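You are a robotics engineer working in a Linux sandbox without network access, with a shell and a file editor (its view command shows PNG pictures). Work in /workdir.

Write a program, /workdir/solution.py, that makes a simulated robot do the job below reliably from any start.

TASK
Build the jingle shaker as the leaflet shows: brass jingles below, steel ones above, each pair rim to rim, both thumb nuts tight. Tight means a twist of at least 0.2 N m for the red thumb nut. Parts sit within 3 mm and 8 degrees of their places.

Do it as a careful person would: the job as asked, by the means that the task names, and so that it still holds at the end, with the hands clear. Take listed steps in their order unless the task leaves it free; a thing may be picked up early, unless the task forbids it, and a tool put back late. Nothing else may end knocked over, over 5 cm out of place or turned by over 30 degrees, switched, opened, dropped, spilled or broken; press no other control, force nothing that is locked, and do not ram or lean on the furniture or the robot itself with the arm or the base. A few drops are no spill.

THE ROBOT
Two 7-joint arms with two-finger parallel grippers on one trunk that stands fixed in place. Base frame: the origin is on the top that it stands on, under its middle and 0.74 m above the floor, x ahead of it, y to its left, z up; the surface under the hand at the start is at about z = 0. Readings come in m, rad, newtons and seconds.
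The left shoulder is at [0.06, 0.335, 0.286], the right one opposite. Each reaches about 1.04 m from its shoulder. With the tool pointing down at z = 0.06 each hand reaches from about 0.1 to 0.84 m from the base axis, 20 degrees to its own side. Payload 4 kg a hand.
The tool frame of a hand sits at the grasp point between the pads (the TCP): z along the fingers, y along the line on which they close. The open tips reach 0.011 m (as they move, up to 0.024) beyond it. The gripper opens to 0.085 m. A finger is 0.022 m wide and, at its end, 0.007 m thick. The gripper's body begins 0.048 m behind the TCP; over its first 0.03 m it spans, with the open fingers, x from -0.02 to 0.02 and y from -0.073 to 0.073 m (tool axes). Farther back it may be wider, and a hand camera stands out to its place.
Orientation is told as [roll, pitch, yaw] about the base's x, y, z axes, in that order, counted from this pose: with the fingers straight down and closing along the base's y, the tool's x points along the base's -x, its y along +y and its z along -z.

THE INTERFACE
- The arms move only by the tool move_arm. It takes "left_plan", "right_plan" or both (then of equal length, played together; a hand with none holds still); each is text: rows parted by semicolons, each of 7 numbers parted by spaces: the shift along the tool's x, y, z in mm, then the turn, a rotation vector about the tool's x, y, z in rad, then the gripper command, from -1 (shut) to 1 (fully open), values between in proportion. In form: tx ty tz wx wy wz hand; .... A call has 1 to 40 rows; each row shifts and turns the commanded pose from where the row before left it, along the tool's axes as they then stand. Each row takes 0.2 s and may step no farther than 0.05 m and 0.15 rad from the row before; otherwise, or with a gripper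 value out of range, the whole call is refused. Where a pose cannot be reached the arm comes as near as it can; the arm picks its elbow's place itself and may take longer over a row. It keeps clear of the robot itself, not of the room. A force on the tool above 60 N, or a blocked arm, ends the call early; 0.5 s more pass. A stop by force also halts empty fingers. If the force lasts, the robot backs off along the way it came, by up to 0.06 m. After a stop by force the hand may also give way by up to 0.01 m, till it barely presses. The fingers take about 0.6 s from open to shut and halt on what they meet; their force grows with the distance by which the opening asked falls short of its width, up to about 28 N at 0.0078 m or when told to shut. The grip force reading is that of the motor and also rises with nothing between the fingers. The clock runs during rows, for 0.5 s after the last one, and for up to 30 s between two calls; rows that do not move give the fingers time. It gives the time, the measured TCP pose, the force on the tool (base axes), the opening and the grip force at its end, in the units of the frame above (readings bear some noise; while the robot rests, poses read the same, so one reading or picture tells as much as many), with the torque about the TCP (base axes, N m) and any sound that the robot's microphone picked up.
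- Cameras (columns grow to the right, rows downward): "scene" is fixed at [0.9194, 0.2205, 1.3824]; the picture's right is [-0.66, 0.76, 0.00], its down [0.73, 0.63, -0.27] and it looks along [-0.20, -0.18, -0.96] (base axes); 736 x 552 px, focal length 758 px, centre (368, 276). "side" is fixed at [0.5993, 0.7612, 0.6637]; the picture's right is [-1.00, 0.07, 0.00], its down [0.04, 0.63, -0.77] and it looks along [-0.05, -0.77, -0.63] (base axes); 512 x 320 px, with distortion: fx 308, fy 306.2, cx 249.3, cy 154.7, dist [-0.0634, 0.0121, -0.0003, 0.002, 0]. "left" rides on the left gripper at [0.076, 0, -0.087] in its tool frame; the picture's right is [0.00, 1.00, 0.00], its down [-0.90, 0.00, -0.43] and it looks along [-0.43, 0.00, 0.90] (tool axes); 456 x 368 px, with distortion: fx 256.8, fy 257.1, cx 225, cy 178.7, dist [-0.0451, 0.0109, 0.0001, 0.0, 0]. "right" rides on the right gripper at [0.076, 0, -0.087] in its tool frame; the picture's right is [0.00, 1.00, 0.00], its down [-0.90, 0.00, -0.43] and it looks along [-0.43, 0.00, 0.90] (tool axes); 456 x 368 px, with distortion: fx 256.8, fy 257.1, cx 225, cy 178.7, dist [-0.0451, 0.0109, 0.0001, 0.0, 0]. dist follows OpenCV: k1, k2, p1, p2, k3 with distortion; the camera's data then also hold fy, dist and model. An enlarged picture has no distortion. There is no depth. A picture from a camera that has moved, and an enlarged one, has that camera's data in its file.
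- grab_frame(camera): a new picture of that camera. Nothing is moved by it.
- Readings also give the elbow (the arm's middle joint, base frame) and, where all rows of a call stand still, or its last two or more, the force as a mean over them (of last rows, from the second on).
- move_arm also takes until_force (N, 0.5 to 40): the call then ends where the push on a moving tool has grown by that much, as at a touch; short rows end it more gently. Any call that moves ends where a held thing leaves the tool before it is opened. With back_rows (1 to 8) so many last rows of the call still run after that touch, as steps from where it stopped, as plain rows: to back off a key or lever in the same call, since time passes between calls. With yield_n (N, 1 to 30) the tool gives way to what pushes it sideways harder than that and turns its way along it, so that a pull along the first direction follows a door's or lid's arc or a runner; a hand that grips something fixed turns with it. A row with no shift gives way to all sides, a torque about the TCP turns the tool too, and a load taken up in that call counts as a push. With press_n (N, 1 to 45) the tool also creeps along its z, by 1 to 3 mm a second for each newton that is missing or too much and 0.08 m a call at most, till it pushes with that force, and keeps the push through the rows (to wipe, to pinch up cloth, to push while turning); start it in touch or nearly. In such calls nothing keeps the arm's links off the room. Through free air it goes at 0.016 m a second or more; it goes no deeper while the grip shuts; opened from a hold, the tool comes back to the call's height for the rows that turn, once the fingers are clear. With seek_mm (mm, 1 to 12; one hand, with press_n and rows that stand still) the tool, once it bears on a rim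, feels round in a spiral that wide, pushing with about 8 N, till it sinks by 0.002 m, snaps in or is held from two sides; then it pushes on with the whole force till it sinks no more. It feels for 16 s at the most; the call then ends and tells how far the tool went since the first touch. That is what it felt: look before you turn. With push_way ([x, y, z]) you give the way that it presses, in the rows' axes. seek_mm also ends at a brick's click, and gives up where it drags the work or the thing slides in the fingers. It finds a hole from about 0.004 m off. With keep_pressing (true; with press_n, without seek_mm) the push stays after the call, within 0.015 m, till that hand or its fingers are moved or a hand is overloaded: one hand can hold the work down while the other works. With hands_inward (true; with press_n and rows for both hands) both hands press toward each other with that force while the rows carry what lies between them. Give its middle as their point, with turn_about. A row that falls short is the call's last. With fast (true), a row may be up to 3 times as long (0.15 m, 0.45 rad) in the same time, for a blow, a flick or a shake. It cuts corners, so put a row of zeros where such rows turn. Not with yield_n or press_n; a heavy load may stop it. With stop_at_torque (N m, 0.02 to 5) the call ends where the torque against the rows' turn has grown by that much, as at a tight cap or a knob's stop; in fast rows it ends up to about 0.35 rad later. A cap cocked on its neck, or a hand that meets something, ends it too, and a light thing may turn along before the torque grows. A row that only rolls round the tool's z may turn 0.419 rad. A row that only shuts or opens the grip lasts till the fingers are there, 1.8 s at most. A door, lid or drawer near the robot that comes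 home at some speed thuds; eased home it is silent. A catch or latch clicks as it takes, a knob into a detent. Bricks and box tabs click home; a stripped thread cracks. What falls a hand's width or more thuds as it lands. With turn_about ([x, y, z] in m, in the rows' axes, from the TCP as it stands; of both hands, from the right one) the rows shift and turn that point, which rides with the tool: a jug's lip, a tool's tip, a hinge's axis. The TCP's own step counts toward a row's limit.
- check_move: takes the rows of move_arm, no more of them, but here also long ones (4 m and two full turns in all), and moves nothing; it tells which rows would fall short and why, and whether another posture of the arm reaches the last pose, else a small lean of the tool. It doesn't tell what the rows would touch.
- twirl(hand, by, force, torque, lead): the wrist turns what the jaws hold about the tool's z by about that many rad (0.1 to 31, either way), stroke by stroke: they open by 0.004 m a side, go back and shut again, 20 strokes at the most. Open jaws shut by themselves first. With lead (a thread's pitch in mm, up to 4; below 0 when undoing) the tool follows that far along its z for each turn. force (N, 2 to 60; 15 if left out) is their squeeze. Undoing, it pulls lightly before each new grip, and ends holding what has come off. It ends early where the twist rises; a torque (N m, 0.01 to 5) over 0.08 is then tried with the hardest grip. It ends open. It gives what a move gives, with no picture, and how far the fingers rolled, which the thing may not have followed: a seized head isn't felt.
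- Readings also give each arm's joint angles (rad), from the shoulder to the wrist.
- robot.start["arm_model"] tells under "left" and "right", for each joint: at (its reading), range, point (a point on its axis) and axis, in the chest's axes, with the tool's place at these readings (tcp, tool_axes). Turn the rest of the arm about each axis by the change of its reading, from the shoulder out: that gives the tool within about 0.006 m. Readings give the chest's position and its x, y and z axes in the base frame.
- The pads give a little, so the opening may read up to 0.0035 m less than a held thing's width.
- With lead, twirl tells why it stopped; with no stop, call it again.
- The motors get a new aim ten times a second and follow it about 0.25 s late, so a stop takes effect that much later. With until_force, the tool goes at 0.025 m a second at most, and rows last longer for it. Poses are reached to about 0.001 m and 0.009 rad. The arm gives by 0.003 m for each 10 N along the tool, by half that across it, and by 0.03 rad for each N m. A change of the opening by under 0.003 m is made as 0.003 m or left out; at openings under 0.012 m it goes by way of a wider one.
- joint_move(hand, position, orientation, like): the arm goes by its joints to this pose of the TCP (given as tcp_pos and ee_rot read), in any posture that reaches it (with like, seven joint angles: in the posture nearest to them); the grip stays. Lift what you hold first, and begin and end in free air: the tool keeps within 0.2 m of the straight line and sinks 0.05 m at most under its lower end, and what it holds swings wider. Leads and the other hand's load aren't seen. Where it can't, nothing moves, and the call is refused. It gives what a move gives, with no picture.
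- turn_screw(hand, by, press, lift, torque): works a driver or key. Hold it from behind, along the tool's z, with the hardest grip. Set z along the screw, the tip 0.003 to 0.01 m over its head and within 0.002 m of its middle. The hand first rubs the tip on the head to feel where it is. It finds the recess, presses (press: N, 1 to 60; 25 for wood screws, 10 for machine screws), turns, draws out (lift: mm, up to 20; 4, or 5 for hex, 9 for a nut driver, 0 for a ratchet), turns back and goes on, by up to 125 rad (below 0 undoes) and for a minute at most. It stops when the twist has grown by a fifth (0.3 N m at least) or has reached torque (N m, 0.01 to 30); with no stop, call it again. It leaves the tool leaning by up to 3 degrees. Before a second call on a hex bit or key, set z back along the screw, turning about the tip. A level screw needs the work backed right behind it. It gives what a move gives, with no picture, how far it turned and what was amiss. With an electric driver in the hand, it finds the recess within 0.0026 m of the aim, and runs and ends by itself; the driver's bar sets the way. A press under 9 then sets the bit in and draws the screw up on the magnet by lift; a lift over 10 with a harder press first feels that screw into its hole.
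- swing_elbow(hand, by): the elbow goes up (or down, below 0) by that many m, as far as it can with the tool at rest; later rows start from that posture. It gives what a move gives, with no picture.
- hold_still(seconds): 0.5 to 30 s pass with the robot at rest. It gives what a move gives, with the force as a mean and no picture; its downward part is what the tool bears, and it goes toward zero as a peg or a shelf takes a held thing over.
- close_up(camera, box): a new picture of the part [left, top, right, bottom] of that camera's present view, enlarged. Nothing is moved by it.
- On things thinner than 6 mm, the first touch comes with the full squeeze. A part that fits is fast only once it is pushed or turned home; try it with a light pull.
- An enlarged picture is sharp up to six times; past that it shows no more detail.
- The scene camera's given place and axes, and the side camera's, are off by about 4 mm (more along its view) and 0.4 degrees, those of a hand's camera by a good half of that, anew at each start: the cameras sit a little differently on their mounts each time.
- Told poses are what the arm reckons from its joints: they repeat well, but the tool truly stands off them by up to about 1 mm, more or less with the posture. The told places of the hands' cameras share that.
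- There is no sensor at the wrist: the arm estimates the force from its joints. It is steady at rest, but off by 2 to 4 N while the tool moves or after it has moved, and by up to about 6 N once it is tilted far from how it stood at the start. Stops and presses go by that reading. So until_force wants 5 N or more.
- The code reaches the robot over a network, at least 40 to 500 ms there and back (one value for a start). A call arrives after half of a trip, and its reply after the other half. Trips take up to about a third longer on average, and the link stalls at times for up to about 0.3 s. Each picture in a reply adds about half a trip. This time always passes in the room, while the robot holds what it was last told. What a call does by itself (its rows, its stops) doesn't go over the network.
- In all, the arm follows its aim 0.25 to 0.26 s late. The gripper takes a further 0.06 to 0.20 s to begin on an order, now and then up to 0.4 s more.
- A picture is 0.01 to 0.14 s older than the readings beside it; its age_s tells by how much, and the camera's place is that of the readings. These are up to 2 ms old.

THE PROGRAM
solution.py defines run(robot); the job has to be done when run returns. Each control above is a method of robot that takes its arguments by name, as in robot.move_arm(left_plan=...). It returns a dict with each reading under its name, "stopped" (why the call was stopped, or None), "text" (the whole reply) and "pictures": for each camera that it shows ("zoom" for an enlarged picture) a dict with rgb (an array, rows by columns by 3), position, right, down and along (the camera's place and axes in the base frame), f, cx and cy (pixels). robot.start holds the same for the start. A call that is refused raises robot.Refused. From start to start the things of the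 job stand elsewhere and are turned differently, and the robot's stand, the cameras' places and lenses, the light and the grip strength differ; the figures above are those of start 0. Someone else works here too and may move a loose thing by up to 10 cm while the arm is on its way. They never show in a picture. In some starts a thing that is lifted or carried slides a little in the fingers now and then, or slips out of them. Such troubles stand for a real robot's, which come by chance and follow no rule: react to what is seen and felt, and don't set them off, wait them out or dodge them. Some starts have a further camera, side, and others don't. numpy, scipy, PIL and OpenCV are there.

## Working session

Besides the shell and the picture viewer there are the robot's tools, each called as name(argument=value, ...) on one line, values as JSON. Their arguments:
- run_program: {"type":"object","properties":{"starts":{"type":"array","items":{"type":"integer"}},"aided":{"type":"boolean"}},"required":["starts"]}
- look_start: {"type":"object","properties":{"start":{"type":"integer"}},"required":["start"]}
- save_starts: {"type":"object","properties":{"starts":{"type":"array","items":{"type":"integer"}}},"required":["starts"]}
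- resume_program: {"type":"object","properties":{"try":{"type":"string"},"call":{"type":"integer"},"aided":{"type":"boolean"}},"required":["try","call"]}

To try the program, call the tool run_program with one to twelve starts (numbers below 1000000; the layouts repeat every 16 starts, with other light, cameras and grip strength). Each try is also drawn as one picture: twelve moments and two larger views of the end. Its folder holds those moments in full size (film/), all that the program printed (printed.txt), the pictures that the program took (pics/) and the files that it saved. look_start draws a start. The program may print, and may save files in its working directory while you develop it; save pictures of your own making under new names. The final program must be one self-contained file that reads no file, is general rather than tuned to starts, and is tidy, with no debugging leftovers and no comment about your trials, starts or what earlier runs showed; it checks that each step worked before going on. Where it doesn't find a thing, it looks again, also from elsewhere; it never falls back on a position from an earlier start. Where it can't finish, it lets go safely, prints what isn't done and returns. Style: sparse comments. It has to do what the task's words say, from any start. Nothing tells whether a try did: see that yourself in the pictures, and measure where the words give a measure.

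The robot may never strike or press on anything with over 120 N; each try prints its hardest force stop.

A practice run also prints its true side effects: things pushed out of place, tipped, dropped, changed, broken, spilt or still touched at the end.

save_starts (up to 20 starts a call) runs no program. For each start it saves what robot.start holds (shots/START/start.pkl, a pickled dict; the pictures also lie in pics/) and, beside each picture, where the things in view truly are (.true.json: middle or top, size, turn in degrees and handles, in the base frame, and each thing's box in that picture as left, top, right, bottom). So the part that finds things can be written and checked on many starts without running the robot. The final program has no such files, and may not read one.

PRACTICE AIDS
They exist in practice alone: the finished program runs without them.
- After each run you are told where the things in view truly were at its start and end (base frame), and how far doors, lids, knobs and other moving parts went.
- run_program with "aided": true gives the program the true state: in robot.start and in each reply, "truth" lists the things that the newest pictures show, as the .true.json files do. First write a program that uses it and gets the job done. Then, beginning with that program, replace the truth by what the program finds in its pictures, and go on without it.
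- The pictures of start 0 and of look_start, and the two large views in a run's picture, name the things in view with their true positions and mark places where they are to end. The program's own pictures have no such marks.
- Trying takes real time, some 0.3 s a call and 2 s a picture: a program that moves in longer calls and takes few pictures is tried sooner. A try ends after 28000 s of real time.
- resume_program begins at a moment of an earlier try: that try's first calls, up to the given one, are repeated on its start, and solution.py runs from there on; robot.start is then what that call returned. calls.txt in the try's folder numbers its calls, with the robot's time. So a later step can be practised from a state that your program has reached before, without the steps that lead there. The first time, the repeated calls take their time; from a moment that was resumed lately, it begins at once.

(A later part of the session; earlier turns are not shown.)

```bash
cd /workdir; ls runs; grep -v "^    [lr] " runs/013_start0/printed.txt | cut -c1-220 | head -330
```

```text
002_start0
003_start0
005_start0
006_start0
007_start0
008_start0
009_start0
010_start0
011_start0
012_start0
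013_start0
  travel left [0.33 0.39 0.36] cost 2.5 6
  travel right [ 0.33 -0.39  0.36] cost 2.6 6
survey False (0.9852584004402161, array([ 0.4975, -0.0225,  0.    ]), -0.593185307179587) True
loose yellow 1.00 (0.505 0.307); green 0.96 (0.498 0.375); brass 0.75 (0.698 -0.420); brass 0.72 (0.623 -0.420); brass 0.68 (0.695 -0.345); brass 0.66 (0.620 -0.345); brass 0.66 (0.693 -0.268); brass 0.64 (0.618 -0.270);
  travel right [ 0.5236 -0.0486  0.1977] cost 0.0 1
  FIT sight_frame #1 frame None score 0.80 [497.5 -21.4   0. ] d [-0.   1.1  0. ] tilt 0.0 yaw -33.76
  travel right [0.5236 0.0047 0.1977] cost 0.0 1
  FIT sight_frame #4 frame None score 0.84 [493.2 -21.8   0. ] d [-4.2 -0.3  0. ] tilt 0.0 yaw -33.69
  travel right [0.4791 0.0123 0.1977] cost 0.0 1
  FIT sight_frame #7 frame None score 0.78 [492.7 -24.7   0. ] d [-0.6 -3.   0. ] tilt 0.0 yaw -33.71
calibrate right [2.7904 0.1472 0.822  1.3918 0.7547 0.8555] [ 0.4954 -0.0235  0.    ] -0.5892 0.8243 0.8213
  travel right [ 0.33 -0.39  0.36] cost 0.0 1
  travel left [ 0.4813 -0.0576  0.1977] cost 0.0 1
  FIT sight_frame #10 frame None score 0.89 [496.3 -21.    0. ] d [0.9 2.5 0. ] tilt 0.0 yaw -33.64
  travel left [ 0.5224 -0.0471  0.1977] cost 0.0 1
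  FIT sight_frame #13 frame None score 0.84 [493.4 -22.7   0. ] d [-2.9 -1.7  0. ] tilt 0.0 yaw -33.63
  travel left [0.5195 0.0034 0.1977] cost 0.0 1
  FIT sight_frame #16 frame None score 0.86 [494.4 -26.6   0. ] d [ 1.  -3.9  0. ] tilt 0.0 yaw -33.59
calibrate left [-0.5674 -2.2855 -1.0438  0.8584 -0.454   2.2687] [ 0.4959 -0.0241  0.    ] -0.5894 0.8496 0.835
  travel left [0.33 0.39 0.36] cost 0.0 1
scene mount [ 0.3527 -6.3645 -2.6434 -4.5266  1.6533  1.0427] 0.7498
loose yellow 1.00 (0.503 0.310); green 0.97 (0.495 0.377); brass 0.76 (0.698 -0.420); brass 0.73 (0.620 -0.418); brass 0.67 (0.693 -0.343); brass 0.66 (0.618 -0.343); brass 0.65 (0.690 -0.268); brass 0.65 (0.615 -0.268);
=== SEAT 0 brass cup [-0.056   0.      0.0234] t 62.3
  travel right [ 0.6304 -0.2675  0.147 ] cost 0.0 1
  FIT inspect #20 dome brass score 0.82 [ 614.2 -267.8   20.2] d [-0.8 -0.3  2.3] tilt 0.1 
  travel right [ 0.7054 -0.2675  0.147 ] cost 0.0 1
  FIT inspect #21 cup brass score 0.90 [ 689.6 -264.7   27.1] d [-0.4  2.8  4.4] tilt 0.9 
way 0.079 right [0.     0.     0.0169] 0.0
  travel right [ 0.6898 -0.2649  0.084 ] cost 0.0 1
  FIT before pick #22 cup brass score 0.89 [ 689.4 -264.6   27.2] d [-0.2  0.1  0.1] tilt 0.8 
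  travel right [0.4224 0.0088 0.1393] cost 0.0 1
  FIT sight_frame #23 frame None score 0.85 [495.5 -23.5   0. ] d [-0.5  0.5 -0. ] tilt 0.0 yaw -33.77
  FIT hold #24 cup brass score 0.84 [422.2   8.3 122.3] d [ 0.2 -0.2  0.2] tilt 0.7 
  FIT post #24 frame None score 0.85 [495.5 -23.6   0. ] d [-0.4  0.5  0. ] tilt 0.0 yaw -33.72
  FIT hold #25 cup brass score 0.86 [449.3   7.7  86.9] d [0.1 0.3 0.4] tilt 0.7 
  FIT seat #26 cup brass score 0.84 [449.9   6.5  23.7] d [ 1.  -0.9  0.3] tilt 0.8 
=== SEAT 1 brass cup [0.     0.     0.0234] t 104.2
  travel right [ 0.6329 -0.3425  0.147 ] cost 0.0 1
  FIT inspect #27 dome brass score 0.80 [ 617.2 -343.6   20.5] d [-0.3 -1.1  2.6] tilt 0.1 
  travel right [ 0.7079 -0.3425  0.147 ] cost 0.0 1
  FIT inspect #28 cup brass score 0.88 [ 692.8 -340.7   26.8] d [0.2 1.9 4.1] tilt 0.9 
way 0.0605 right [0.     0.     0.0169] 0.0
  travel right [ 0.693  -0.3408  0.0838] cost 0.0 1
  FIT before pick #29 cup brass score 0.87 [ 692.6 -340.6   27.1] d [-0.1  0.   0.2] tilt 0.8 
  travel right [ 0.4685 -0.0219  0.1393] cost 0.0 1
  FIT sight_frame #30 frame None score 0.81 [495.9 -23.5   0. ] d [ 0.4  0.1 -0. ] tilt 0.0 yaw -33.89
  FIT hold #31 cup brass score 0.85 [468.8 -21.6 123. ] d [-0.   0.3  0.1] tilt 0.6 
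  FIT post #31 frame None score 0.84 [496.  -23.6   0. ] d [ 0.5  0.  -0. ] tilt 0.0 yaw -33.84
  FIT hold #32 cup brass score 0.86 [496.  -23.8  86.7] d [ 0.4 -0.2  0.5] tilt 0.3 
  FIT seat #33 cup brass score 0.83 [496.6 -24.6  23.4] d [ 0.6 -1.  -0. ] tilt 0.8 
=== SEAT 2 brass cup [0.056  0.     0.0234] t 143.4
  travel right [ 0.6354 -0.4175  0.147 ] cost 0.0 1
  FIT inspect #34 dome brass score 0.81 [ 620.5 -419.6   20.1] d [ 0.5 -2.1  2.2] tilt 0.3 
  travel right [ 0.7129 -0.42    0.147 ] cost 0.0 1
  FIT inspect #35 cup brass score 0.88 [ 695.7 -416.6   26.9] d [-1.8  3.4  4.2] tilt 1.0 
way 0.0628 right [0.     0.     0.0169] 0.0
  travel right [ 0.696  -0.4167  0.0838] cost 0.0 1
  FIT before pick #36 cup brass score 0.87 [ 695.8 -416.5   27. ] d [0.1 0.  0.1] tilt 0.8 
  travel right [ 0.5155 -0.0529  0.1393] cost 0.0 1
  FIT sight_frame #37 frame None score 0.87 [496.5 -23.7   0. ] d [ 0.5 -0.1  0. ] tilt 0.0 yaw -33.92
  FIT hold #38 cup brass score 0.87 [516.2 -53.  123.1] d [ 0.7  0.2 -0. ] tilt 0.2 
  FIT post #38 frame None score 0.87 [496.3 -23.9   0. ] d [ 0.4 -0.3  0. ] tilt 0.0 yaw -33.82
  FIT hold #39 cup brass score 0.87 [542.5 -55.   86.7] d [-0.4 -0.  -0.2] tilt 0.4 
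  FIT seat #40 cup brass score 0.84 [542.5 -54.5  23.9] d [-0.4  0.6  0.5] tilt 0.7 
=== SEAT 3 brass dome [-0.056  0.     0.024] t 179.1
  travel right [ 0.6296 -0.2678  0.147 ] cost 0.0 1
  FIT inspect #41 dome brass score 0.84 [ 614.1 -267.5   20.4] d [-0.2  0.2  0.2] tilt 0.2 
way 0.064 right [0.     0.     0.0169] 0.0
  travel right [ 0.6141 -0.2676  0.0773] cost 0.0 1
  FIT before pick #42 dome brass score 0.75 [ 614.1 -267.8   19.9] d [ 0.  -0.2 -0.6] tilt 0.4 
  travel right [0.4229 0.0091 0.1387] cost 0.0 1
  FIT sight_frame #43 frame None score 0.83 [496.1 -23.6   0. ] d [-0.3  0.2 -0. ] tilt 0.0 yaw -33.72
  FIT hold #44 dome brass score 0.79 [423.1   8.7 122.3] d [0.3 0.  0.6] tilt 1.0 
  FIT post #44 frame None score 0.84 [496.  -23.6   0. ] d [-0.3  0.2  0. ] tilt 0.0 yaw -33.71
  FIT hold #45 dome brass score 0.77 [449.8   7.4  77.1] d [-0.   0.   0.1] tilt 0.5 
  FIT seat #46 dome brass score 0.72 [450.5   7.   25.8] d [ 1.1 -0.4  1.8] tilt 0.4 
  FIT   rival #- cup None score 0.53 [450.3   7.   25.3] d [ 0.9 -0.4 -3.5] tilt 0.9 
=== SEAT 4 brass dome [0.    0.    0.024] t 214.2
  travel right [ 0.6326 -0.3436  0.147 ] cost 0.0 1
  FIT inspect #47 dome brass score 0.82 [ 617.4 -343.8   20.4] d [ 0.2 -0.2 -0.1] tilt 0.1 
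way 0.0179 right [0.     0.     0.0169] 0.0
  travel right [ 0.6175 -0.3439  0.0773] cost 0.0 1
  FIT before pick #48 dome brass score 0.75 [ 617.1 -343.8   19.8] d [-0.3  0.1 -0.6] tilt 0.4 
  travel right [ 0.469  -0.0219  0.1387] cost 0.0 1
  FIT sight_frame #49 frame None score 0.82 [495.8 -23.6   0. ] d [-0.2  0.1 -0. ] tilt 0.0 yaw -33.88
  FIT hold #50 dome brass score 0.80 [468.7 -21.6 122. ] d [-0.2  0.1  0.3] tilt 0.9 
  FIT post #50 frame None score 0.84 [495.8 -23.8   0. ] d [-0.2 -0.1 -0. ] tilt 0.0 yaw -33.83
  FIT hold #51 dome brass score 0.81 [496.1 -24.   77. ] d [0.4 0.3 0.1] tilt 0.2 
  FIT seat #52 dome brass score 0.70 [496.8 -24.8  26.1] d [ 1.  -1.   2.1] tilt 0.6 
  FIT   rival #- cup None score 0.52 [497.1 -24.6  25.7] d [ 1.2 -0.9 -3.1] tilt 4.0 
=== SEAT 5 brass dome [0.056 0.    0.024] t 248.4
  travel right [ 0.6359 -0.4196  0.147 ] cost 0.0 1
  FIT inspect #53 dome brass score 0.80 [ 620.5 -419.7   20.3] d [-0.  -0.1  0.2] tilt 0.1 
way 0.0484 right [0.     0.     0.0169] 0.0
  travel right [ 0.6205 -0.4197  0.0772] cost 0.0 1
  FIT before pick #54 dome brass score 0.76 [ 620.5 -419.8   19.8] d [-0.  -0.1 -0.5] tilt 0.4 
  travel right [ 0.5154 -0.0531  0.1387] cost 0.0 1
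  FIT sight_frame #55 frame None score 0.83 [496.3 -23.9   0. ] d [ 0.5 -0.1 -0. ] tilt 0.0 yaw -33.95
  FIT hold #56 dome brass score 0.79 [515.3 -53.1 121.3] d [-0.  -0.1  0. ] tilt 1.2 
  FIT post #56 frame None score 0.85 [496.2 -24.    0. ] d [ 0.4 -0.2  0. ] tilt 0.0 yaw -33.87
  FIT hold #57 dome brass score 0.80 [543.2 -55.5  76.4] d [ 0.   0.5 -0. ] tilt 0.2 
  FIT seat #58 dome brass score 0.74 [542.8 -54.   25.5] d [0.1 1.2 1.5] tilt 0.2 
  FIT   rival #- cup None score 0.55 [543.2 -54.2  25.5] d [ 0.4  1.1 -3.3] tilt 3.3 
=== SEAT 6 black spacer [-0.108  0.     0.044] t 282.6
  travel right [ 0.33 -0.39  0.36] cost 0.0 1
  travel left [0.5642 0.1041 0.147 ] cost 0.0 1
  FIT inspect #59 spacer black score 0.93 [547.6 110.4  26. ] d [-2.4  0.4 -7. ] tilt 0.1 
way 0.0216 left [0.    0.    0.012] 0.0
  travel left [0.5476 0.1104 0.078 ] cost 0.0 1
  FIT before pick #60 spacer black score 0.89 [547.7 110.7  25.8] d [ 0.1  0.3 -0.2] tilt 0.1 
  travel left [0.3841 0.0513 0.155 ] cost 0.0 1
  FIT sight_frame #61 frame None score 0.79 [496.9 -23.9   0. ] d [ 0.7  0.1 -0. ] tilt 0.0 yaw -33.64
  FIT hold #62 spacer black score 0.85 [384.5  52.  143. ] d [0.5 0.2 0.7] tilt 0.0 
  FIT post #62 frame None score 0.81 [496.8 -23.9   0. ] d [ 0.7  0.1 -0. ] tilt 0.0 yaw -33.68
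  FIT hold #63 spacer black score 0.81 [406.6  36.4 118.6] d [-0.5  0.2 -0.7] tilt 0.2 
  FIT seat #64 spacer black score 0.86 [406.3  36.5  43.7] d [-0.6  0.5 -0.3] tilt 0.1 
=== SEAT 7 black spacer [0.108 0.    0.044] t 318.0
  travel left [0.6004 0.24   0.147 ] cost 0.0 1
  FIT inspect #65 spacer black score 0.89 [586.4 240.   34. ] d [ 1.4 -0.   1. ] tilt 0.0 
way 0.1514 left [0.001  0.     0.0121] 2.9716
  travel left [0.5834 0.24   0.0858] cost 0.0 1
  FIT before pick #66 spacer black score 0.86 [586.5 240.   34.3] d [0.1 0.  0.2] tilt 0.1 
  travel left [ 0.5567 -0.0818  0.158 ] cost 0.0 1
  FIT sight_frame #67 frame None score 0.91 [496.4 -24.3   0. ] d [-0.5 -0.4  0. ] tilt 0.0 yaw -33.89
  FIT hold #68 spacer black score 0.93 [558.6 -81.5 146.1] d [-0.4  0.  -0.2] tilt 0.1 
  FIT post #68 frame None score 0.92 [496.3 -24.3   0. ] d [-0.5 -0.5  0. ] tilt 0.0 yaw -33.84
  FIT hold #69 spacer black score 0.84 [586.6 -84.3 120.3] d [ 0.4 -0.1  0.8] tilt 0.1 
  FIT seat #70 spacer black score 0.88 [586.  -84.4  43.6] d [-0.   0.1 -0.4] tilt 0.1 
=== SEAT 8 yellow rail [0.    0.    0.054] t 349.4
  travel left [0.5566 0.31   0.2038] cost 0.0 1
  FIT inspect #71 rail yellow score 0.85 [506.7 307.9  32.1] d [ 4.3 -2.   7.1] tilt 0.8 yaw 6.60
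way 0.0303 left [0.     0.     0.0137] 0.0
  travel left [0.5067 0.3078 0.0858] cost 0.0 1
  FIT before pick #72 rail yellow score 0.88 [506.5 308.4  32.2] d [-0.2  0.3  0. ] tilt 1.3 yaw 6.61
  travel left [ 0.5546 -0.0092  0.1757] cost 0.0 1
  FIT sight_frame #73 frame None score 0.86 [496.9 -24.3   0. ] d [ 0.6  0.  -0. ] tilt 0.0 yaw -33.78
  FIT hold #73 rail yellow score 0.91 [554.7  -8.7 161.5] d [-0.2  0.8 -1. ] tilt 0.8 yaw 146.03
  FIT post #74 frame None score 0.87 [497.  -24.3   0. ] d [ 0.7  0.  -0. ] tilt 0.0 yaw -33.77
  FIT hold #75 rail yellow score 0.92 [496.7 -24.2  92.5] d [-0.2 -0.3  0.1] tilt 0.2 yaw 146.02
  FIT seat #76 rail yellow score 0.87 [496.7 -24.2  54.6] d [-0.3  0.1  0.6] tilt 0.1 yaw -33.43
=== SEAT 9 steel cup [-0.056   0.      0.0594] t 381.4
  travel left [0.33 0.39 0.36] cost 0.0 1
  travel right [ 0.4804 -0.2725  0.147 ] cost 0.0 1
  FIT inspect #77 dome steel score 0.90 [ 462.6 -274.1   20.9] d [-2.4 -1.6  3. ] tilt 0.2 
  travel right [ 0.5529 -0.275   0.147 ] cost 0.0 1
  FIT inspect #78 cup steel score 0.93 [ 537.9 -270.7   27.6] d [0.4 4.3 4.9] tilt 0.6 
way 0.0378 right [0.     0.     0.0169] 0.0
  travel right [ 0.538  -0.2709  0.0845] cost 0.0 1
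  FIT before pick #79 cup steel score 0.94 [ 537.6 -271.    27.6] d [-0.3 -0.3  0. ] tilt 0.3 
  travel right [0.4235 0.0086 0.1393] cost 0.0 1
  FIT sight_frame #80 frame None score 0.73 [496.4 -23.8   0. ] d [-0.5  0.5 -0. ] tilt 0.0 yaw -33.76
  FIT hold #81 cup steel score 0.89 [423.2   8.8 122.9] d [-0.   0.1 -0. ] tilt 0.2 
  FIT post #81 frame None score 0.76 [496.4 -23.9   0. ] d [-0.6  0.4 -0. ] tilt 0.0 yaw -33.71
  FIT hold #82 cup steel score 0.86 [450.6   7.3  86.4] d [ 0.3  0.1 -0. ] tilt 0.4 
  FIT seat #83 cup steel score 0.89 [449.8   7.2  59.6] d [-0.  -0.   0.2] tilt 0.8 
=== SEAT 10 steel cup [0.     0.     0.0594] t 418.2
  travel right [ 0.4829 -0.3475  0.147 ] cost 0.0 1
  FIT inspect #84 dome steel score 0.89 [ 465.8 -349.9   21. ] d [-1.7 -2.4  3.1] tilt 0.3 
  travel right [ 0.5554 -0.35    0.147 ] cost 0.0 1
  FIT inspect #85 cup steel score 0.93 [ 540.9 -346.8   27.7] d [0.9 3.3 5. ] tilt 0.6 
way 0.0464 right [0.     0.     0.0169] 0.0
  travel right [ 0.541  -0.3469  0.0846] cost 0.0 1
  FIT before pick #86 cup steel score 0.93 [ 541.2 -346.8   27.8] d [ 0.2 -0.   0.1] tilt 0.4 
  travel right [ 0.4694 -0.0222  0.1393] cost 0.0 1
  FIT sight_frame #87 frame None score 0.77 [496.8 -23.7   0. ] d [ 0.4  0.2 -0. ] tilt 0.0 yaw -33.74
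  FIT hold #88 cup steel score 0.91 [468.9 -22.1 122.8] d [-0.5  0.2  0.5] tilt 0.3 
  FIT post #88 frame None score 0.80 [496.7 -23.9   0. ] d [ 0.4  0.  -0. ] tilt 0.0 yaw -33.73
  FIT hold #89 cup steel score 0.85 [496.3 -23.9  86.2] d [-0.1 -0.2 -0.3] tilt 0.2 
  FIT seat #90 cup steel score 0.88 [496.2 -23.8  59.8] d [-0.5  0.   0.4] tilt 0.7 
=== SEAT 11 steel cup [0.056  0.     0.0594] t 450.1
  travel right [ 0.4842 -0.4309  0.147 ] cost 0.0 1
  FIT inspect #91 dome steel score 0.90 [ 468.9 -426.2   20.8] d [-1.1 -1.3  2.9] tilt 0.3 
  travel right [ 0.5579 -0.425   0.147 ] cost 0.0 1
  FIT inspect #92 cup steel score 0.94 [ 544.6 -423.    27.9] d [2.1 2.  5.2] tilt 0.6 
way 0.0523 right [0.     0.     0.0169] 0.0
  travel right [ 0.5447 -0.4231  0.0848] cost 0.0 1
  FIT before pick #93 cup steel score 0.93 [ 544.2 -423.    27.6] d [-0.4 -0.  -0.3] tilt 0.2 
  travel right [ 0.5164 -0.0532  0.1393] cost 0.0 1
  FIT sight_frame #94 frame None score 0.79 [496.9 -24.    0. ] d [ 0.2 -0.1 -0. ] tilt 0.0 yaw -33.84
  FIT hold #95 cup steel score 0.90 [515.8 -53.7 121.9] d [-0.4 -0.1 -0.3] tilt 0.2 
  FIT post #95 frame None score 0.81 [496.8 -24.1   0. ] d [ 0.1 -0.2 -0. ] tilt 0.0 yaw -33.78
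  FIT hold #96 cup steel score 0.86 [543.6 -54.8  86.7] d [0.1 0.2 0. ] tilt 0.2 
  FIT seat #97 cup steel score 0.89 [542.9 -55.1  59.7] d [-0.5  0.1  0.3] tilt 0.7 
=== SEAT 12 steel dome [-0.056  0.     0.06 ] t 483.6
  travel right [ 0.478  -0.2741  0.147 ] cost 0.0 1
  FIT inspect #98 dome steel score 0.90 [ 462.4 -274.    20.9] d [-0.2  0.   0.1] tilt 0.2 
way 0.0402 right [0.     0.     0.0169] 0.0
  travel right [ 0.4624 -0.2741  0.0779] cost 0.0 1
  FIT before pick #99 dome steel score 0.82 [ 462.3 -274.    20.2] d [-0.1 -0.  -0.7] tilt 0.3 
  travel right [0.4233 0.0088 0.1387] cost 0.0 1
  FIT sight_frame #100 frame None score 0.85 [496.3 -23.8   0. ] d [-0.5  0.3 -0. ] tilt 0.0 yaw -33.70
  FIT hold #101 dome steel score 0.85 [423.6   8.6 121.7] d [ 0.2 -0.1  0.2] tilt 0.8 
  FIT post #101 frame None score 0.86 [496.3 -23.8   0. ] d [-0.5  0.3 -0. ] tilt 0.0 yaw -33.68
  FIT hold #102 dome steel score 0.77 [450.3   7.2  77. ] d [-0.2  0.1 -0.3] tilt 0.3 
  FIT seat #103 dome steel score 0.76 [450.5   6.6  61.6] d [ 0.7 -0.7  1.6] tilt 0.3 
  FIT   rival #- cup None score 0.54 [451.4   6.8  63.1] d [ 1.7 -0.5 -1.7] tilt 1.6 
=== SEAT 13 steel dome [0.   0.   0.06] t 512.1
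  travel right [ 0.4812 -0.3499  0.147 ] cost 0.0 1
  FIT inspect #104 dome steel score 0.89 [ 465.9 -350.    20.9] d [ 0.1 -0.1 -0. ] tilt 0.3 
way 0.0209 right [0.     0.     0.0169] 0.0
  travel right [ 0.4659 -0.3501  0.0779] cost 0.0 1
  FIT before pick #105 dome steel score 0.81 [ 465.5 -349.9   20.2] d [-0.5  0.1 -0.8] tilt 0.3 
  travel right [ 0.4694 -0.0221  0.1387] cost 0.0 1
  FIT sight_frame #106 frame None score 0.85 [496.5 -23.8   0. ] d [ 0.2 -0.  -0. ] tilt 0.0 yaw -33.72
  FIT hold #107 dome steel score 0.83 [469.6 -21.9 121.8] d [0.2 0.  0.3] tilt 3.0 
  FIT post #107 frame None score 0.86 [496.5 -23.9   0. ] d [ 0.1 -0.1 -0. ] tilt 0.0 yaw -33.73
  FIT hold #108 dome steel score 0.77 [496.5 -23.1  76.8] d [-0.4 -0.2 -0.4] tilt 0.5 
  FIT seat #109 dome steel score 0.82 [496.4 -23.1  61.6] d [-0.   0.7  1.6] tilt 0.2 
  FIT   rival #- cup None score 0.55 [497.3 -23.5  62.6] d [ 0.7  0.5 -2.2] tilt 3.1 
=== SEAT 14 steel dome [0.056 0.    0.06 ] t 543.8
  travel right [ 0.4831 -0.4321  0.147 ] cost 0.0 1
  FIT inspect #110 dome steel score 0.89 [ 469.  -426.    20.9] d [0.1 0.2 0.1] tilt 0.3 
way 0.0099 right [0.     0.     0.0169] 0.0
  travel right [ 0.469  -0.4261  0.0778] cost 0.0 1
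  FIT before pick #111 dome steel score 0.85 [ 468.5 -426.3   20.1] d [-0.5 -0.3 -0.8] tilt 0.4 
  travel right [ 0.5175 -0.0463  0.1388] cost 0.0 1
  FIT sight_frame #112 frame None score 0.76 [496.7 -23.9   0. ] d [ 0.2 -0.  -0. ] tilt 0.0 yaw -33.68
  FIT hold #113 dome steel score 0.78 [516.5 -45.7 120.5] d [-0.7  0.4 -0.1] tilt 1.3 
  FIT post #113 frame None score 0.76 [496.6 -23.9   0. ] d [ 0.1 -0.  -0. ] tilt 0.0 yaw -33.70
  FIT hold #114 dome steel score 0.77 [544.  -55.3  77.1] d [ 0.4 -0.2  0.3] tilt 0.4 
  FIT seat #115 dome steel score 0.73 [543.4 -54.7  61.4] d [0.2 0.2 1.4] tilt 0.1 
  FIT   rival #- cup None score 0.57 [544.6 -55.7  64.2] d [ 1.5 -0.7 -0.6] tilt 2.1 
=== SEAT 15 black spacer [-0.108  0.     0.08 ] t 577.6
  travel right [ 0.33 -0.39  0.36] cost 0.0 1
  travel left [0.6354 0.265  0.147 ] cost 0.0 1
  FIT inspect #116 spacer black score 0.90 [622.  264.2  34.6] d [ 2.  -0.8  1.6] tilt 0.1 
way 0.0247 left [0.    0.    0.012] 0.0
  travel left [0.622  0.2642 0.0866] cost 0.0 1
  FIT before pick #117 spacer black score 0.85 [621.8 264.2  34.4] d [-0.2 -0.  -0.2] tilt 0.1 
  travel left [0.3798 0.0378 0.155 ] cost 0.0 1
  FIT sight_frame #118 frame None score 0.83 [497.1 -24.1   0. ] d [ 0.5 -0.2  0. ] tilt 0.0 yaw -33.66
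  FIT hold #119 spacer black score 0.86 [380.4  38.6 144.5] d [0.5 0.2 0.9] tilt 0.2 
  FIT post #119 frame None score 0.82 [497.1 -24.    0. ] d [ 0.5 -0.1  0. ] tilt 0.0 yaw -33.55
  FIT hold #120 spacer black score 0.83 [406.6  35.8 119.1] d [-0.2  0.1 -0.7] tilt 0.1 
  FIT seat #121 spacer black score 0.84 [406.9  35.9  79.8] d [-0.3  0.2 -0.2] tilt 0.1 
=== SEAT 16 black spacer [0.108 0.    0.08 ] t 610.7
  travel left [0.7104 0.3075 0.147 ] cost 0.0 1
  FIT inspect #122 spacer black score 0.93 [703.8 307.9   9.6] d [ -4.2  -0.9 -10.3] tilt 90.1 
way 32.989 right [-0.0019  0.      0.0123] 2.8116
relay 6.2722 right [-0.0052  0.      0.0095] 2.5916 [ 0.465  -0.1075  0.026 ]
  travel left [0.33 0.39 0.36] cost 0.0 1
  travel right [0.6726 0.3048 0.0635] cost 0.2 1
  FIT before pick #123 spacer black score 0.88 [702.6 308.4   8.7] d [-1.1  0.5 -1. ] tilt 90.0 
Setback: the fingers met something beside the spacer
  travel right [ 0.33 -0.39  0.36] cost 0.1 1
survey False (0.9316830039024353, array([ 0.4975, -0.0225,  0.    ]), -0.5731853071795866) True
loose green 0.98 (0.495 0.377); black 0.79 (0.695 0.307); black 0.58 (0.598 -0.118); black 0.56 (0.353 0.240); black 0.53 (0.065 0.272); black 0.49 (0.675 0.307); black 0.45 (0.628 -0.080); black 0.44 (0.360 0.195); blac
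  travel left [0.7104 0.3075 0.147 ] cost 0.0 1
  FIT inspect #125 spacer black score 0.93 [703.8 307.9   9.5] d [ -4.1  -0.9 -10.4] tilt 90.1 
way 33.2032 right [-0.0019  0.      0.0123] 2.8116
relay 6.3565 right [-0.0052  0.      0.0095] 2.5916 [ 0.475  -0.1225  0.026 ]
  travel left [0.33 0.39 0.36] cost 0.0 1
  travel right [0.6727 0.3048 0.0635] cost 0.2 1
  FIT before pick #126 spacer black score 0.89 [702.4 308.4   8.6] d [-1.4  0.5 -1. ] tilt 90.0 
Setback: the fingers met something beside the spacer
  travel right [ 0.33 -0.39  0.36] cost 0.1 1
survey False (0.9311761260032654, array([ 0.4975, -0.0225,  0.    ]), -0.5731853071795866) True
loose green 0.98 (0.495 0.377); black 0.80 (0.695 0.307); black 0.61 (0.600 -0.118); black 0.55 (0.353 0.240); black 0.53 (0.065 0.272); black 0.49 (0.675 0.307); black 0.46 (0.628 -0.080); black 0.45 (0.360 0.195); blac
  travel left [0.7104 0.3075 0.147 ] cost 0.0 1
  FIT inspect #128 spacer black score 0.92 [703.7 307.9   9.7] d [ -4.2  -0.8 -10.2] tilt 90.1 
way 32.8964 right [-0.0019  0.      0.0123] 2.8116
relay 6.1752 right [-0.0052  0.      0.0095] 2.5916 [ 0.4775 -0.125   0.026 ]
  travel left [0.33 0.39 0.36] cost 0.0 1
  travel right [0.6726 0.3049 0.0635] cost 0.2 1
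  FIT before pick #129 spacer black score 0.89 [702.5 308.4   8.7] d [-1.2  0.4 -1.1] tilt 89.9 
Setback: the fingers met something beside the spacer
  travel right [ 0.33 -0.39  0.36] cost 0.1 1
survey False (0.9310875535011292, array([ 0.4975, -0.0225,  0.    ]), -0.5731853071795866) True
loose green 0.98 (0.495 0.377); black 0.79 (0.695 0.307); black 0.60 (0.598 -0.118); black 0.56 (0.353 0.240); black 0.53 (0.065 0.272); black 0.49 (0.675 0.307); black 0.45 (0.628 -0.080); black 0.43 (0.360 0.195); blac
  travel left [0.7104 0.3075 0.147 ] cost 0.0 1
  FIT inspect #131 spacer black score 0.93 [703.8 307.9   9.8] d [ -4.2  -0.9 -10.2] tilt 90.1 
way 32.7618 right [-0.0019  0.      0.0123] 2.8116
relay 6.1301 right [-0.0052  0.      0.0095] 2.5916 [ 0.48   -0.1275  0.026 ]
  travel left [0.33 0.39 0.36] cost 0.0 1
  travel right [0.6726 0.3048 0.0635] cost 0.2 1
  FIT before pick #132 spacer black score 0.89 [702.6 308.5   8.7] d [-1.2  0.6 -1.1] tilt 89.9 
Setback: the fingers met something beside the spacer
Setback: the right arm did not get where it was sent
  travel right [ 0.33 -0.39  0.36] cost 0.1 1
survey False (0.9312208294868469, array([ 0.4975, -0.0225,  0.    ]), -0.5731853071795866) True
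loose green 0.97 (0.495 0.377); black 0.80 (0.695 0.307); black 0.61 (0.600 -0.118); black 0.55 (0.353 0.240); black 0.52 (0.065 0.272); black 0.49 (0.675 0.307); black 0.45 (0.628 -0.080); black 0.44 (0.360 0.195); blac
  travel left [0.7104 0.3075 0.147 ] cost 0.0 1
  FIT inspect #134 spacer black score 0.92 [703.9 308.    9.6] d [ -4.1  -0.8 -10.4] tilt 90.1 
way 33.4022 right [-0.0019  0.      0.0123] 2.8116
relay 12.2745 right [-0.0052  0.      0.0095] 2.5916 [ 0.485  -0.1325  0.026 ]
  travel left [0.33 0.39 0.36] cost 0.0 1
  travel right [0.6727 0.3048 0.0634] cost 0.2 1
  FIT before pick #135 spacer black score 0.89 [702.7 308.4   8.6] d [-1.2  0.5 -1. ] tilt 89.9 
Setback: the fingers met something beside the spacer
  travel right [ 0.33 -0.39  0.36] cost 0.1 1
survey False (0.9314063787460327, array([ 0.4975, -0.0225,  0.    ]), -0.5731853071795866) True
loose green 0.97 (0.495 0.377); black 0.79 (0.695 0.307); black 0.61 (0.598 -0.118); black 0.54 (0.353 0.240); black 0.52 (0.065 0.272); black 0.49 (0.675 0.307); black 0.45 (0.628 -0.080); black 0.44 (0.360 0.195); blac
  travel left [0.7104 0.3075 0.147 ] cost 0.0 1
  FIT inspect #137 spacer black score 0.93 [704.  307.8   9.7] d [ -3.9  -1.  -10.3] tilt 90.1 
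way 33.8388 right [-0.0019  0.      0.0123] 2.8116
relay 12.2832 right [-0.0052  0.      0.0095] 2.5916 [ 0.485  -0.1325  0.026 ]
  travel left [0.33 0.39 0.36] cost 0.0 1
  travel right [0.6728 0.3047 0.0635] cost 0.2 1
  FIT before pick #138 spacer black score 0.89 [702.6 308.5   8.6] d [-1.5  0.7 -1.1] tilt 90.0 
Setback: the fingers met something beside the spacer
Not done: the fingers met something beside the spacer
```

View /workdir/runs/013_start0/film.png

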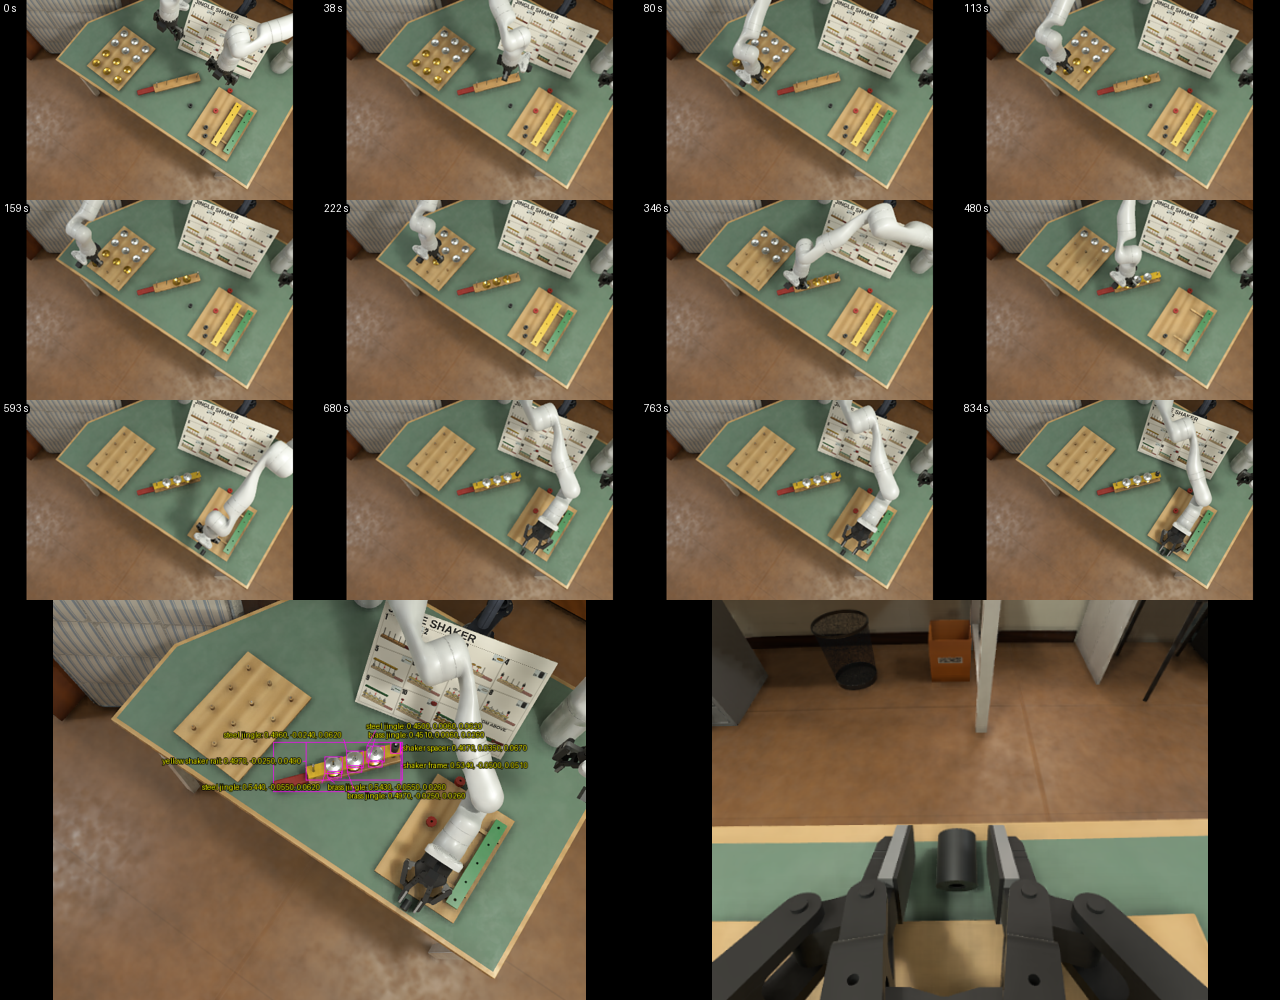

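```bash
cd /workdir; grep -n "leant\|hardest" runs/013_start0/printed.txt | cut -c1-330 | head -20; sed -n 1,30p runs/013_start0/printed.txt | cut -c1-250; grep -n "FIT before pick #123" -B6 -A12 runs/013_start0/printed.txt | cut -c1-300
```

```text
560:    r 627.0 [0.6734 0.3038 0.0622] e [ 0.8 -1.  -1.3] [-4 -1  0] F [ 3.4  1.9 -0.4] Tz -0.12 w 0.0344 0.0 q [ 1.   1.4 -0.2  0.6  1.4  0.9 -1.7] ey 0.02  {'the right upper arm leant on something, up to 13 N': ''}
563:    r 629.9 [0.6719 0.3055 0.0569] e [0.5 0.1 3.5] [-2  0  2] F [ 2.5 -0.1  0. ] Tz 0.19 w 0.0344 0.1 q [ 1.   1.4 -0.2  0.6  1.4  0.9 -1.7] ey 0.02  {'the right upper arm leant on something, up to 20 N': ''}
564:    r 632.7 [0.6681 0.3079 0.06  ] e [-3.3  2.5 36.6] [15 -9  1] F [2.4 0.5 1.6] Tz -0.17 w 0.0344 0.1 q [ 1.   1.4 -0.2  0.6  1.4  0.9 -1.7] ey 0.02 stopped in row 7 (right hand): the arm was blocked (upper arm on something outside); the c {'the right upper arm leant on something, up to 64 N': '', 'hardest press of base, tr
566:    l 635.5 [0.3294 0.3896 0.36  ] e [0. 0. 0.] [0 1 0] F [0.3 0.5 0.2] Tz -0.18 w 0.0367 0.1 q [-0.  -0.1  0.2  1.8  0.   1.5 -0. ] ey 0.33  {'hardest press of base, trunk or arm so far': '65 N'}
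567:    r 638.1 [0.668  0.3079 0.0598] e [-0.1  0.   0. ] [0 0 0] F [1.7 0.9 0.9] Tz -0.25 w 0.0423 0.2 q [ 1.   1.4 -0.2  0.6  1.4  0.9 -1.7] ey 0.02  {'hardest press of base, trunk or arm so far': '65 N'}
568:    r 640.2 [0.6677 0.3078 0.1383] e [-0.4 -0.1  0.2] [0 2 0] F [0.9 0.1 0.1] Tz 0.0 w 0.0423 0.1 q [ 1.   1.3 -0.2  0.6  1.3  0.9 -1.6] ey 0.01  {'hardest press of base, trunk or arm so far': '65 N'}
570:    r 644.8 [ 0.3303 -0.3904  0.3599] e [ 0.3 -0.4 -0.1] [-4 -1  5] F [2.2 1.9 0.7] Tz -0.17 w 0.0423 0.2 q [-0.4 -0.1 -0.2  1.8 -0.   1.5  0. ] ey -0.32  {'hardest press of base, trunk or arm so far': '65 N'}
574:    l 654.6 [0.7106 0.307  0.1468] e [ 0.2 -0.5 -0.2] [ 0 -1  2] F [-0.1 -0.8 -0.7] Tz 0.0 w 0.0367 0.2 q [ 0.1  1.   0.1  0.8 -0.1  1.3 -0. ] ey 0.31  {'hardest press of base, trunk or arm so far': '65 N'}
575:    l 655.7 [0.7104 0.3073 0.147 ] e [ 0.  -0.2 -0. ] [ 0 -3  2] F [-0.1 -0.9 -0.9] Tz -0.01 w 0.0367 0.2 q [ 0.1  1.   0.1  0.8 -0.1  1.3 -0. ] ey 0.31  {'hardest press of base, trunk or arm so far': '65 N'}
580:    l 662.0 [0.3299 0.3907 0.3606] e [-0.1  0.7  0.6] [ 0  2 -4] F [-0.8  0.5  0.2] Tz -0.16 w 0.0367 0.1 q [-0.1 -0.1  0.2  1.8  0.   1.5  0. ] ey 0.33  {'hardest press of base, trunk or arm so far': '65 N'}
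582:    r 667.2 [0.6727 0.3048 0.0646] e [ 0.  -0.   1.1] [0 1 0] F [ 1.3 -0.3  0.7] Tz -0.13 w 0.0344 0.2 q [ 1.   1.4 -0.2  0.6  1.4  0.9 -1.7] ey 0.02  {'hardest press of base, trunk or arm so far': '65 N'}
583:    r 668.2 [0.6738 0.305  0.0639] e [1.1 0.2 0.4] [-1  1  0] F [ 1.1 -0.1  1.7] Tz -0.15 w 0.0344 0.1 q [ 1.   1.4 -0.2  0.6  1.4  0.9 -1.7] ey 0.02  {'hardest press of base, trunk or arm so far': '65 N'}
585:    r 669.8 [0.6714 0.3058 0.0546] e [0.2 0.5 1.2] [-1  4 -2] F [1.9 0.2 2.5] Tz -0.05 w 0.0344 0.1 q [ 1.   1.4 -0.2  0.6  1.4  0.9 -1.7] ey 0.02  {'the right upper arm leant on something, up to 7 N': '', 'hardest press of base, trunk or arm so far': '65 N'}
586:    r 672.7 [0.6683 0.3082 0.0574] e [-2.9  2.9 34. ] [21 -9  1] F [0.7 1.5 1. ] Tz -0.24 w 0.0344 0.0 q [ 1.   1.4 -0.1  0.6  1.4  0.9 -1.7] ey 0.02 stopped in row 8 (right hand): the arm was blocked (upper arm on something outside); the c {'the right upper arm leant on something, up to 58 N': '', 'hardest press of base, tr
588:    l 675.3 [0.3303 0.3906 0.3605] e [0. 0. 0.] [0 0 0] F [-0.8  0.9  0.4] Tz -0.16 w 0.0448 0.1 q [-0.1 -0.1  0.2  1.8  0.   1.5  0. ] ey 0.33  {'hardest press of base, trunk or arm so far': '67 N'}
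589:    r 677.9 [0.6683 0.3082 0.0572] e [ 0.   0.  -0.1] [0 0 0] F [1.  1.  0.5] Tz -0.2 w 0.0423 0.0 q [ 1.   1.4 -0.1  0.6  1.4  0.9 -1.7] ey 0.02  {'hardest press of base, trunk or arm so far': '67 N'}
590:    r 680.1 [0.6681 0.3083 0.138 ] e [-0.2  0.1 -0.3] [0 0 0] F [3.9 1.4 0.2] Tz -0.32 w 0.0423 0.1 q [ 1.   1.3 -0.2  0.6  1.3  0.9 -1.6] ey 0.01  {'hardest press of base, trunk or arm so far': '67 N'}
592:    r 684.6 [ 0.3309 -0.3901  0.361 ] e [ 0.9 -0.1  1. ] [ 3 -1  2] F [0.2 0.7 0. ] Tz -0.19 w 0.0423 0.0 q [-0.4 -0.1 -0.2  1.8 -0.   1.5  0. ] ey -0.32  {'hardest press of base, trunk or arm so far': '67 N'}
596:    l 694.0 [0.7103 0.3075 0.1472] e [-0.1  0.   0.2] [-2  0  6] F [-0.8  2.1  0.4] Tz 0.01 w 0.0448 0.0 q [ 0.1  1.   0.1  0.8 -0.1  1.3 -0. ] ey 0.32  {'hardest press of base, trunk or arm so far': '67 N'}
597:    l 695.0 [0.7102 0.3075 0.1474] e [-0.2  0.   0.4] [-2  0 -4] F [-0.6  1.7 -0.1] Tz 0.0 w 0.0448 0.1 q [ 0.1  1.   0.1  0.8 -0.1  1.3 -0. ] ey 0.32  {'hardest press of base, trunk or arm so far': '67 N'}
    l 1.0 [0.4373 0.1421 0.3608] e [0.1 0.  0.8] [-2 -1 -2] F [0.6 0.9 0.1] Tz -0.03 w 0.0605 0.1 q [ 0.   0.3 -0.7  1.4  0.2  1.5  2.5] ey 0.34  
    r 2.1 [ 0.4356 -0.1461  0.3606] e [-0.4 -0.5  0.6] [ 0 -2  0] F [ 0.7  0.1 -0.2] Tz -0.19 w 0.0605 0.2 q [-0.   0.3 -0.7  1.4  0.2  1.5  2.5] ey -0.34  
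  travel left [0.33 0.39 0.36] cost 2.5 6
    l 7.8 [0.3299 0.3894 0.3601] e [-0.1 -0.6  0.1] [1 5 2] F [0.5 1.1 1.4] Tz -0.11 w 0.0605 0.0 q [-0.4 -0.1 -0.1  1.8 -0.   1.5  0. ] ey 0.32  
  travel right [ 0.33 -0.39  0.36] cost 2.6 6
    r 13.5 [ 0.3302 -0.3903  0.3601] e [ 0.2 -0.3  0.1] [ 3 -3 -2] F [1.7 2.5 0.1] Tz -0.09 w 0.0599 0.1 q [-0.4 -0.1 -0.1  1.8 -0.   1.5  0. ] ey -0.32  
survey False (0.9852584004402161, array([ 0.4975, -0.0225,  0.    ]), -0.593185307179587) True
loose yellow 1.00 (0.505 0.307); green 0.96 (0.498 0.375); brass 0.75 (0.698 -0.420); brass 0.72 (0.623 -0.420); brass 0.68 (0.695 -0.345); brass 0.66 (0.620 -0.345); brass 0.66 (0.693 -0.268); brass 0.64 (0.618 -0.270); steel 0.83 (0.545 -0.428); st
  travel right [ 0.5236 -0.0486  0.1977] cost 0.0 1
    r 26.9 [ 0.5226 -0.0485  0.1969] e [-1.   0.1 -0.8] [1 1 2] F [ 1.4  1.4 -1.4] Tz -0.12 w 0.0599 0.0 q [ 0.4  0.7 -0.3  1.3  0.2  1.2 -1.5] ey -0.24  
    r 27.9 [ 0.5226 -0.0487  0.197 ] e [-1.  -0.1 -0.7] [3 0 2] F [ 1.2  1.4 -1.4] Tz -0.12 w 0.0599 0.1 q [ 0.4  0.7 -0.3  1.3  0.2  1.2 -1.5] ey -0.24  
  FIT sight_frame #1 frame None score 0.80 [497.5 -21.4   0. ] d [-0.   1.1  0. ] tilt 0.0 yaw -33.76
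  travel right [0.5236 0.0047 0.1977] cost 0.0 1
    r 32.3 [0.5237 0.0041 0.1971] e [ 0.1 -0.6 -0.6] [-6  0  2] F [ 0.2 -0.5  0.2] Tz -0.05 w 0.0599 0.1 q [ 0.3  0.8 -0.7  1.2  0.5  1.3 -0.2] ey -0.25  
    r 33.3 [0.5236 0.0042 0.1973] e [ 0.  -0.5 -0.4] [-6  0  0] F [ 0.4 -0.3  0.4] Tz -0.05 w 0.0599 0.1 q [ 0.3  0.8 -0.7  1.2  0.5  1.3 -0.2] ey -0.24  
  FIT sight_frame #4 frame None score 0.84 [493.2 -21.8   0. ] d [-4.2 -0.3  0. ] tilt 0.0 yaw -33.69
  travel right [0.4791 0.0123 0.1977] cost 0.0 1
    r 36.7 [0.4786 0.0123 0.1976] e [-0.5 -0.  -0.1] [-1 -3  2] F [ 0.7  1.3 -0.9] Tz -0.04 w 0.0599 0.1 q [ 0.2  0.8 -1.   1.3  0.7  1.4  0.8] ey -0.27  
    r 37.8 [0.4786 0.0125 0.1975] e [-0.5  0.2 -0.2] [-1 -3  0] F [ 0.6  1.5 -1. ] Tz -0.04 w 0.0599 0.1 q [ 0.2  0.8 -1.   1.3  0.7  1.4  0.8] ey -0.27  
  FIT sight_frame #7 frame None score 0.78 [492.7 -24.7   0. ] d [-0.6 -3.   0. ] tilt 0.0 yaw -33.71
calibrate right [2.7904 0.1472 0.822  1.3918 0.7547 0.8555] [ 0.4954 -0.0235  0.    ] -0.5892 0.8243 0.8213
  travel right [ 0.33 -0.39  0.36] cost 0.0 1
    r 42.9 [ 0.3304 -0.39    0.3591] e [ 0.4  0.  -0.9] [0 0 0] F [ 0.9  1.6 -1.1] Tz -0.12 w 0.0605 0.0 q [-0.8 -0.1 -0.5  1.8 -0.   1.5  0.1] ey -0.31  
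  travel left [ 0.4813 -0.0576  0.1977] cost 0.0 1
    l 47.0 [ 0.482  -0.0578  0.1988] e [ 0.7 -0.2  1.1] [-1  3  0] F [0.1 2.3 1.8] Tz -0.06 w 0.0605 0.2 q [ 0.4  0.8 -0.7  1.2  0.5  1.3  0.9] ey 0.21  
    l 48.1 [ 0.4819 -0.0577  0.1986] e [ 0.6 -0.1  0.9] [-1  3  2] F [-0.3  2.9  1.8] Tz -0.07 w 0.0605 0.1 q [ 0.4  0.8 -0.7  1.2  0.5  1.3  0.9] ey 0.21  
  FIT sight_frame #10 frame None score 0.89 [496.3 -21.    0. ] d [0.9 2.5 0. ] tilt 0.0 yaw -33.64
  travel left [ 0.5224 -0.0471  0.1977] cost 0.0 1
    l 51.8 [ 0.5228 -0.0469  0.199 ] e [0.4 0.2 1.3] [ 1 -1  2] F [0.  1.  0.2] Tz -0.02 w 0.0605 0.0 q [ 0.5  0.8 -0.4  1.   0.3  1.3 -0.1] ey 0.19  
    l 52.9 [ 0.5231 -0.0467  0.1979] e [0.7 0.4 0.2] [ 1 -1  0] F [-0.2  0.7  0.4] Tz 0.05 w 0.0605 0.0 q [ 0.5  0.8 -0.4  1.   0.3  1.3 -0.1] ey 0.19  
556-relay 6.2722 right [-0.0052  0.      0.0095] 2.5916 [ 0.465  -0.1075  0.026 ]
557-  travel left [0.33 0.39 0.36] cost 0.0 1
558-    l 621.2 [0.3294 0.3896 0.3601] e [-0.6 -0.4  0.1] [ 4 -2 -2] F [0.3 0.6 0.3] Tz -0.17 w 0.0288 0.2 q [-0.  -0.1  0.2  1.8  0.   1.5 -0. ] ey 0.33  
559-  travel right [0.6726 0.3048 0.0635] cost 0.2 1
560-    r 627.0 [0.6734 0.3038 0.0622] e [ 0.8 -1.  -1.3] [-4 -1  0] F [ 3.4  1.9 -0.4] Tz -0.12 w 0.0344 0.0 q [ 1.   1.4 -0.2  0.6  1.4  0.9 -1.7] ey 0.02  {'the right upper arm leant on something, up to 13 N': ''}
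561-    r 628.8 [0.6724 0.3052 0.063 ] e [-0.2  0.4 -0.5] [-4 -1  0] F [3.  1.8 1.3] Tz -0.11 w 0.0344 0.0 q [ 1.   1.4 -0.2  0.6  1.4  0.9 -1.7] ey 0.02  
562:  FIT before pick #123 spacer black score 0.88 [702.6 308.4   8.7] d [-1.1  0.5 -1. ] tilt 90.0 
563-    r 629.9 [0.6719 0.3055 0.0569] e [0.5 0.1 3.5] [-2  0  2] F [ 2.5 -0.1  0. ] Tz 0.19 w 0.0344 0.1 q [ 1.   1.4 -0.2  0.6  1.4  0.9 -1.7] ey 0.02  {'the right upper arm leant on something, up to 20 N': ''}
564-    r 632.7 [0.6681 0.3079 0.06  ] e [-3.3  2.5 36.6] [15 -9  1] F [2.4 0.5 1.6] Tz -0.17 w 0.0344 0.1 q [ 1.   1.4 -0.2  0.6  1.4  0.9 -1.7] ey 0.02 stopped in row 7 (right hand): the arm was blocked (upper arm on something outside); the c {'the right upper arm leant on something, up to 64 N': 
565-Setback: the fingers met something beside the spacer
566-    l 635.5 [0.3294 0.3896 0.36  ] e [0. 0. 0.] [0 1 0] F [0.3 0.5 0.2] Tz -0.18 w 0.0367 0.1 q [-0.  -0.1  0.2  1.8  0.   1.5 -0. ] ey 0.33  {'hardest press of base, trunk or arm so far': '65 N'}
567-    r 638.1 [0.668  0.3079 0.0598] e [-0.1  0.   0. ] [0 0 0] F [1.7 0.9 0.9] Tz -0.25 w 0.0423 0.2 q [ 1.   1.4 -0.2  0.6  1.4  0.9 -1.7] ey 0.02  {'hardest press of base, trunk or arm so far': '65 N'}
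568-    r 640.2 [0.6677 0.3078 0.1383] e [-0.4 -0.1  0.2] [0 2 0] F [0.9 0.1 0.1] Tz 0.0 w 0.0423 0.1 q [ 1.   1.3 -0.2  0.6  1.3  0.9 -1.6] ey 0.01  {'hardest press of base, trunk or arm so far': '65 N'}
569-  travel right [ 0.33 -0.39  0.36] cost 0.1 1
570-    r 644.8 [ 0.3303 -0.3904  0.3599] e [ 0.3 -0.4 -0.1] [-4 -1  5] F [2.2 1.9 0.7] Tz -0.17 w 0.0423 0.2 q [-0.4 -0.1 -0.2  1.8 -0.   1.5  0. ] ey -0.32  {'hardest press of base, trunk or arm so far': '65 N'}
571-survey False (0.9316830039024353, array([ 0.4975, -0.0225,  0.    ]), -0.5731853071795866) True
572-loose green 0.98 (0.495 0.377); black 0.79 (0.695 0.307); black 0.58 (0.598 -0.118); black 0.56 (0.353 0.240); black 0.53 (0.065 0.272); black 0.49 (0.675 0.307); black 0.45 (0.628 -0.080); black 0.44 (0.360 0.195); black 0.40 (0.045 0.272); black 0.35 (0.445 -0.035); black 0.35 (0.665 -0.108); 
573-  travel left [0.7104 0.3075 0.147 ] cost 0.0 1
574-    l 654.6 [0.7106 0.307  0.1468] e [ 0.2 -0.5 -0.2] [ 0 -1  2] F [-0.1 -0.8 -0.7] Tz 0.0 w 0.0367 0.2 q [ 0.1  1.   0.1  0.8 -0.1  1.3 -0. ] ey 0.31  {'hardest press of base, trunk or arm so far': '65 N'}
```

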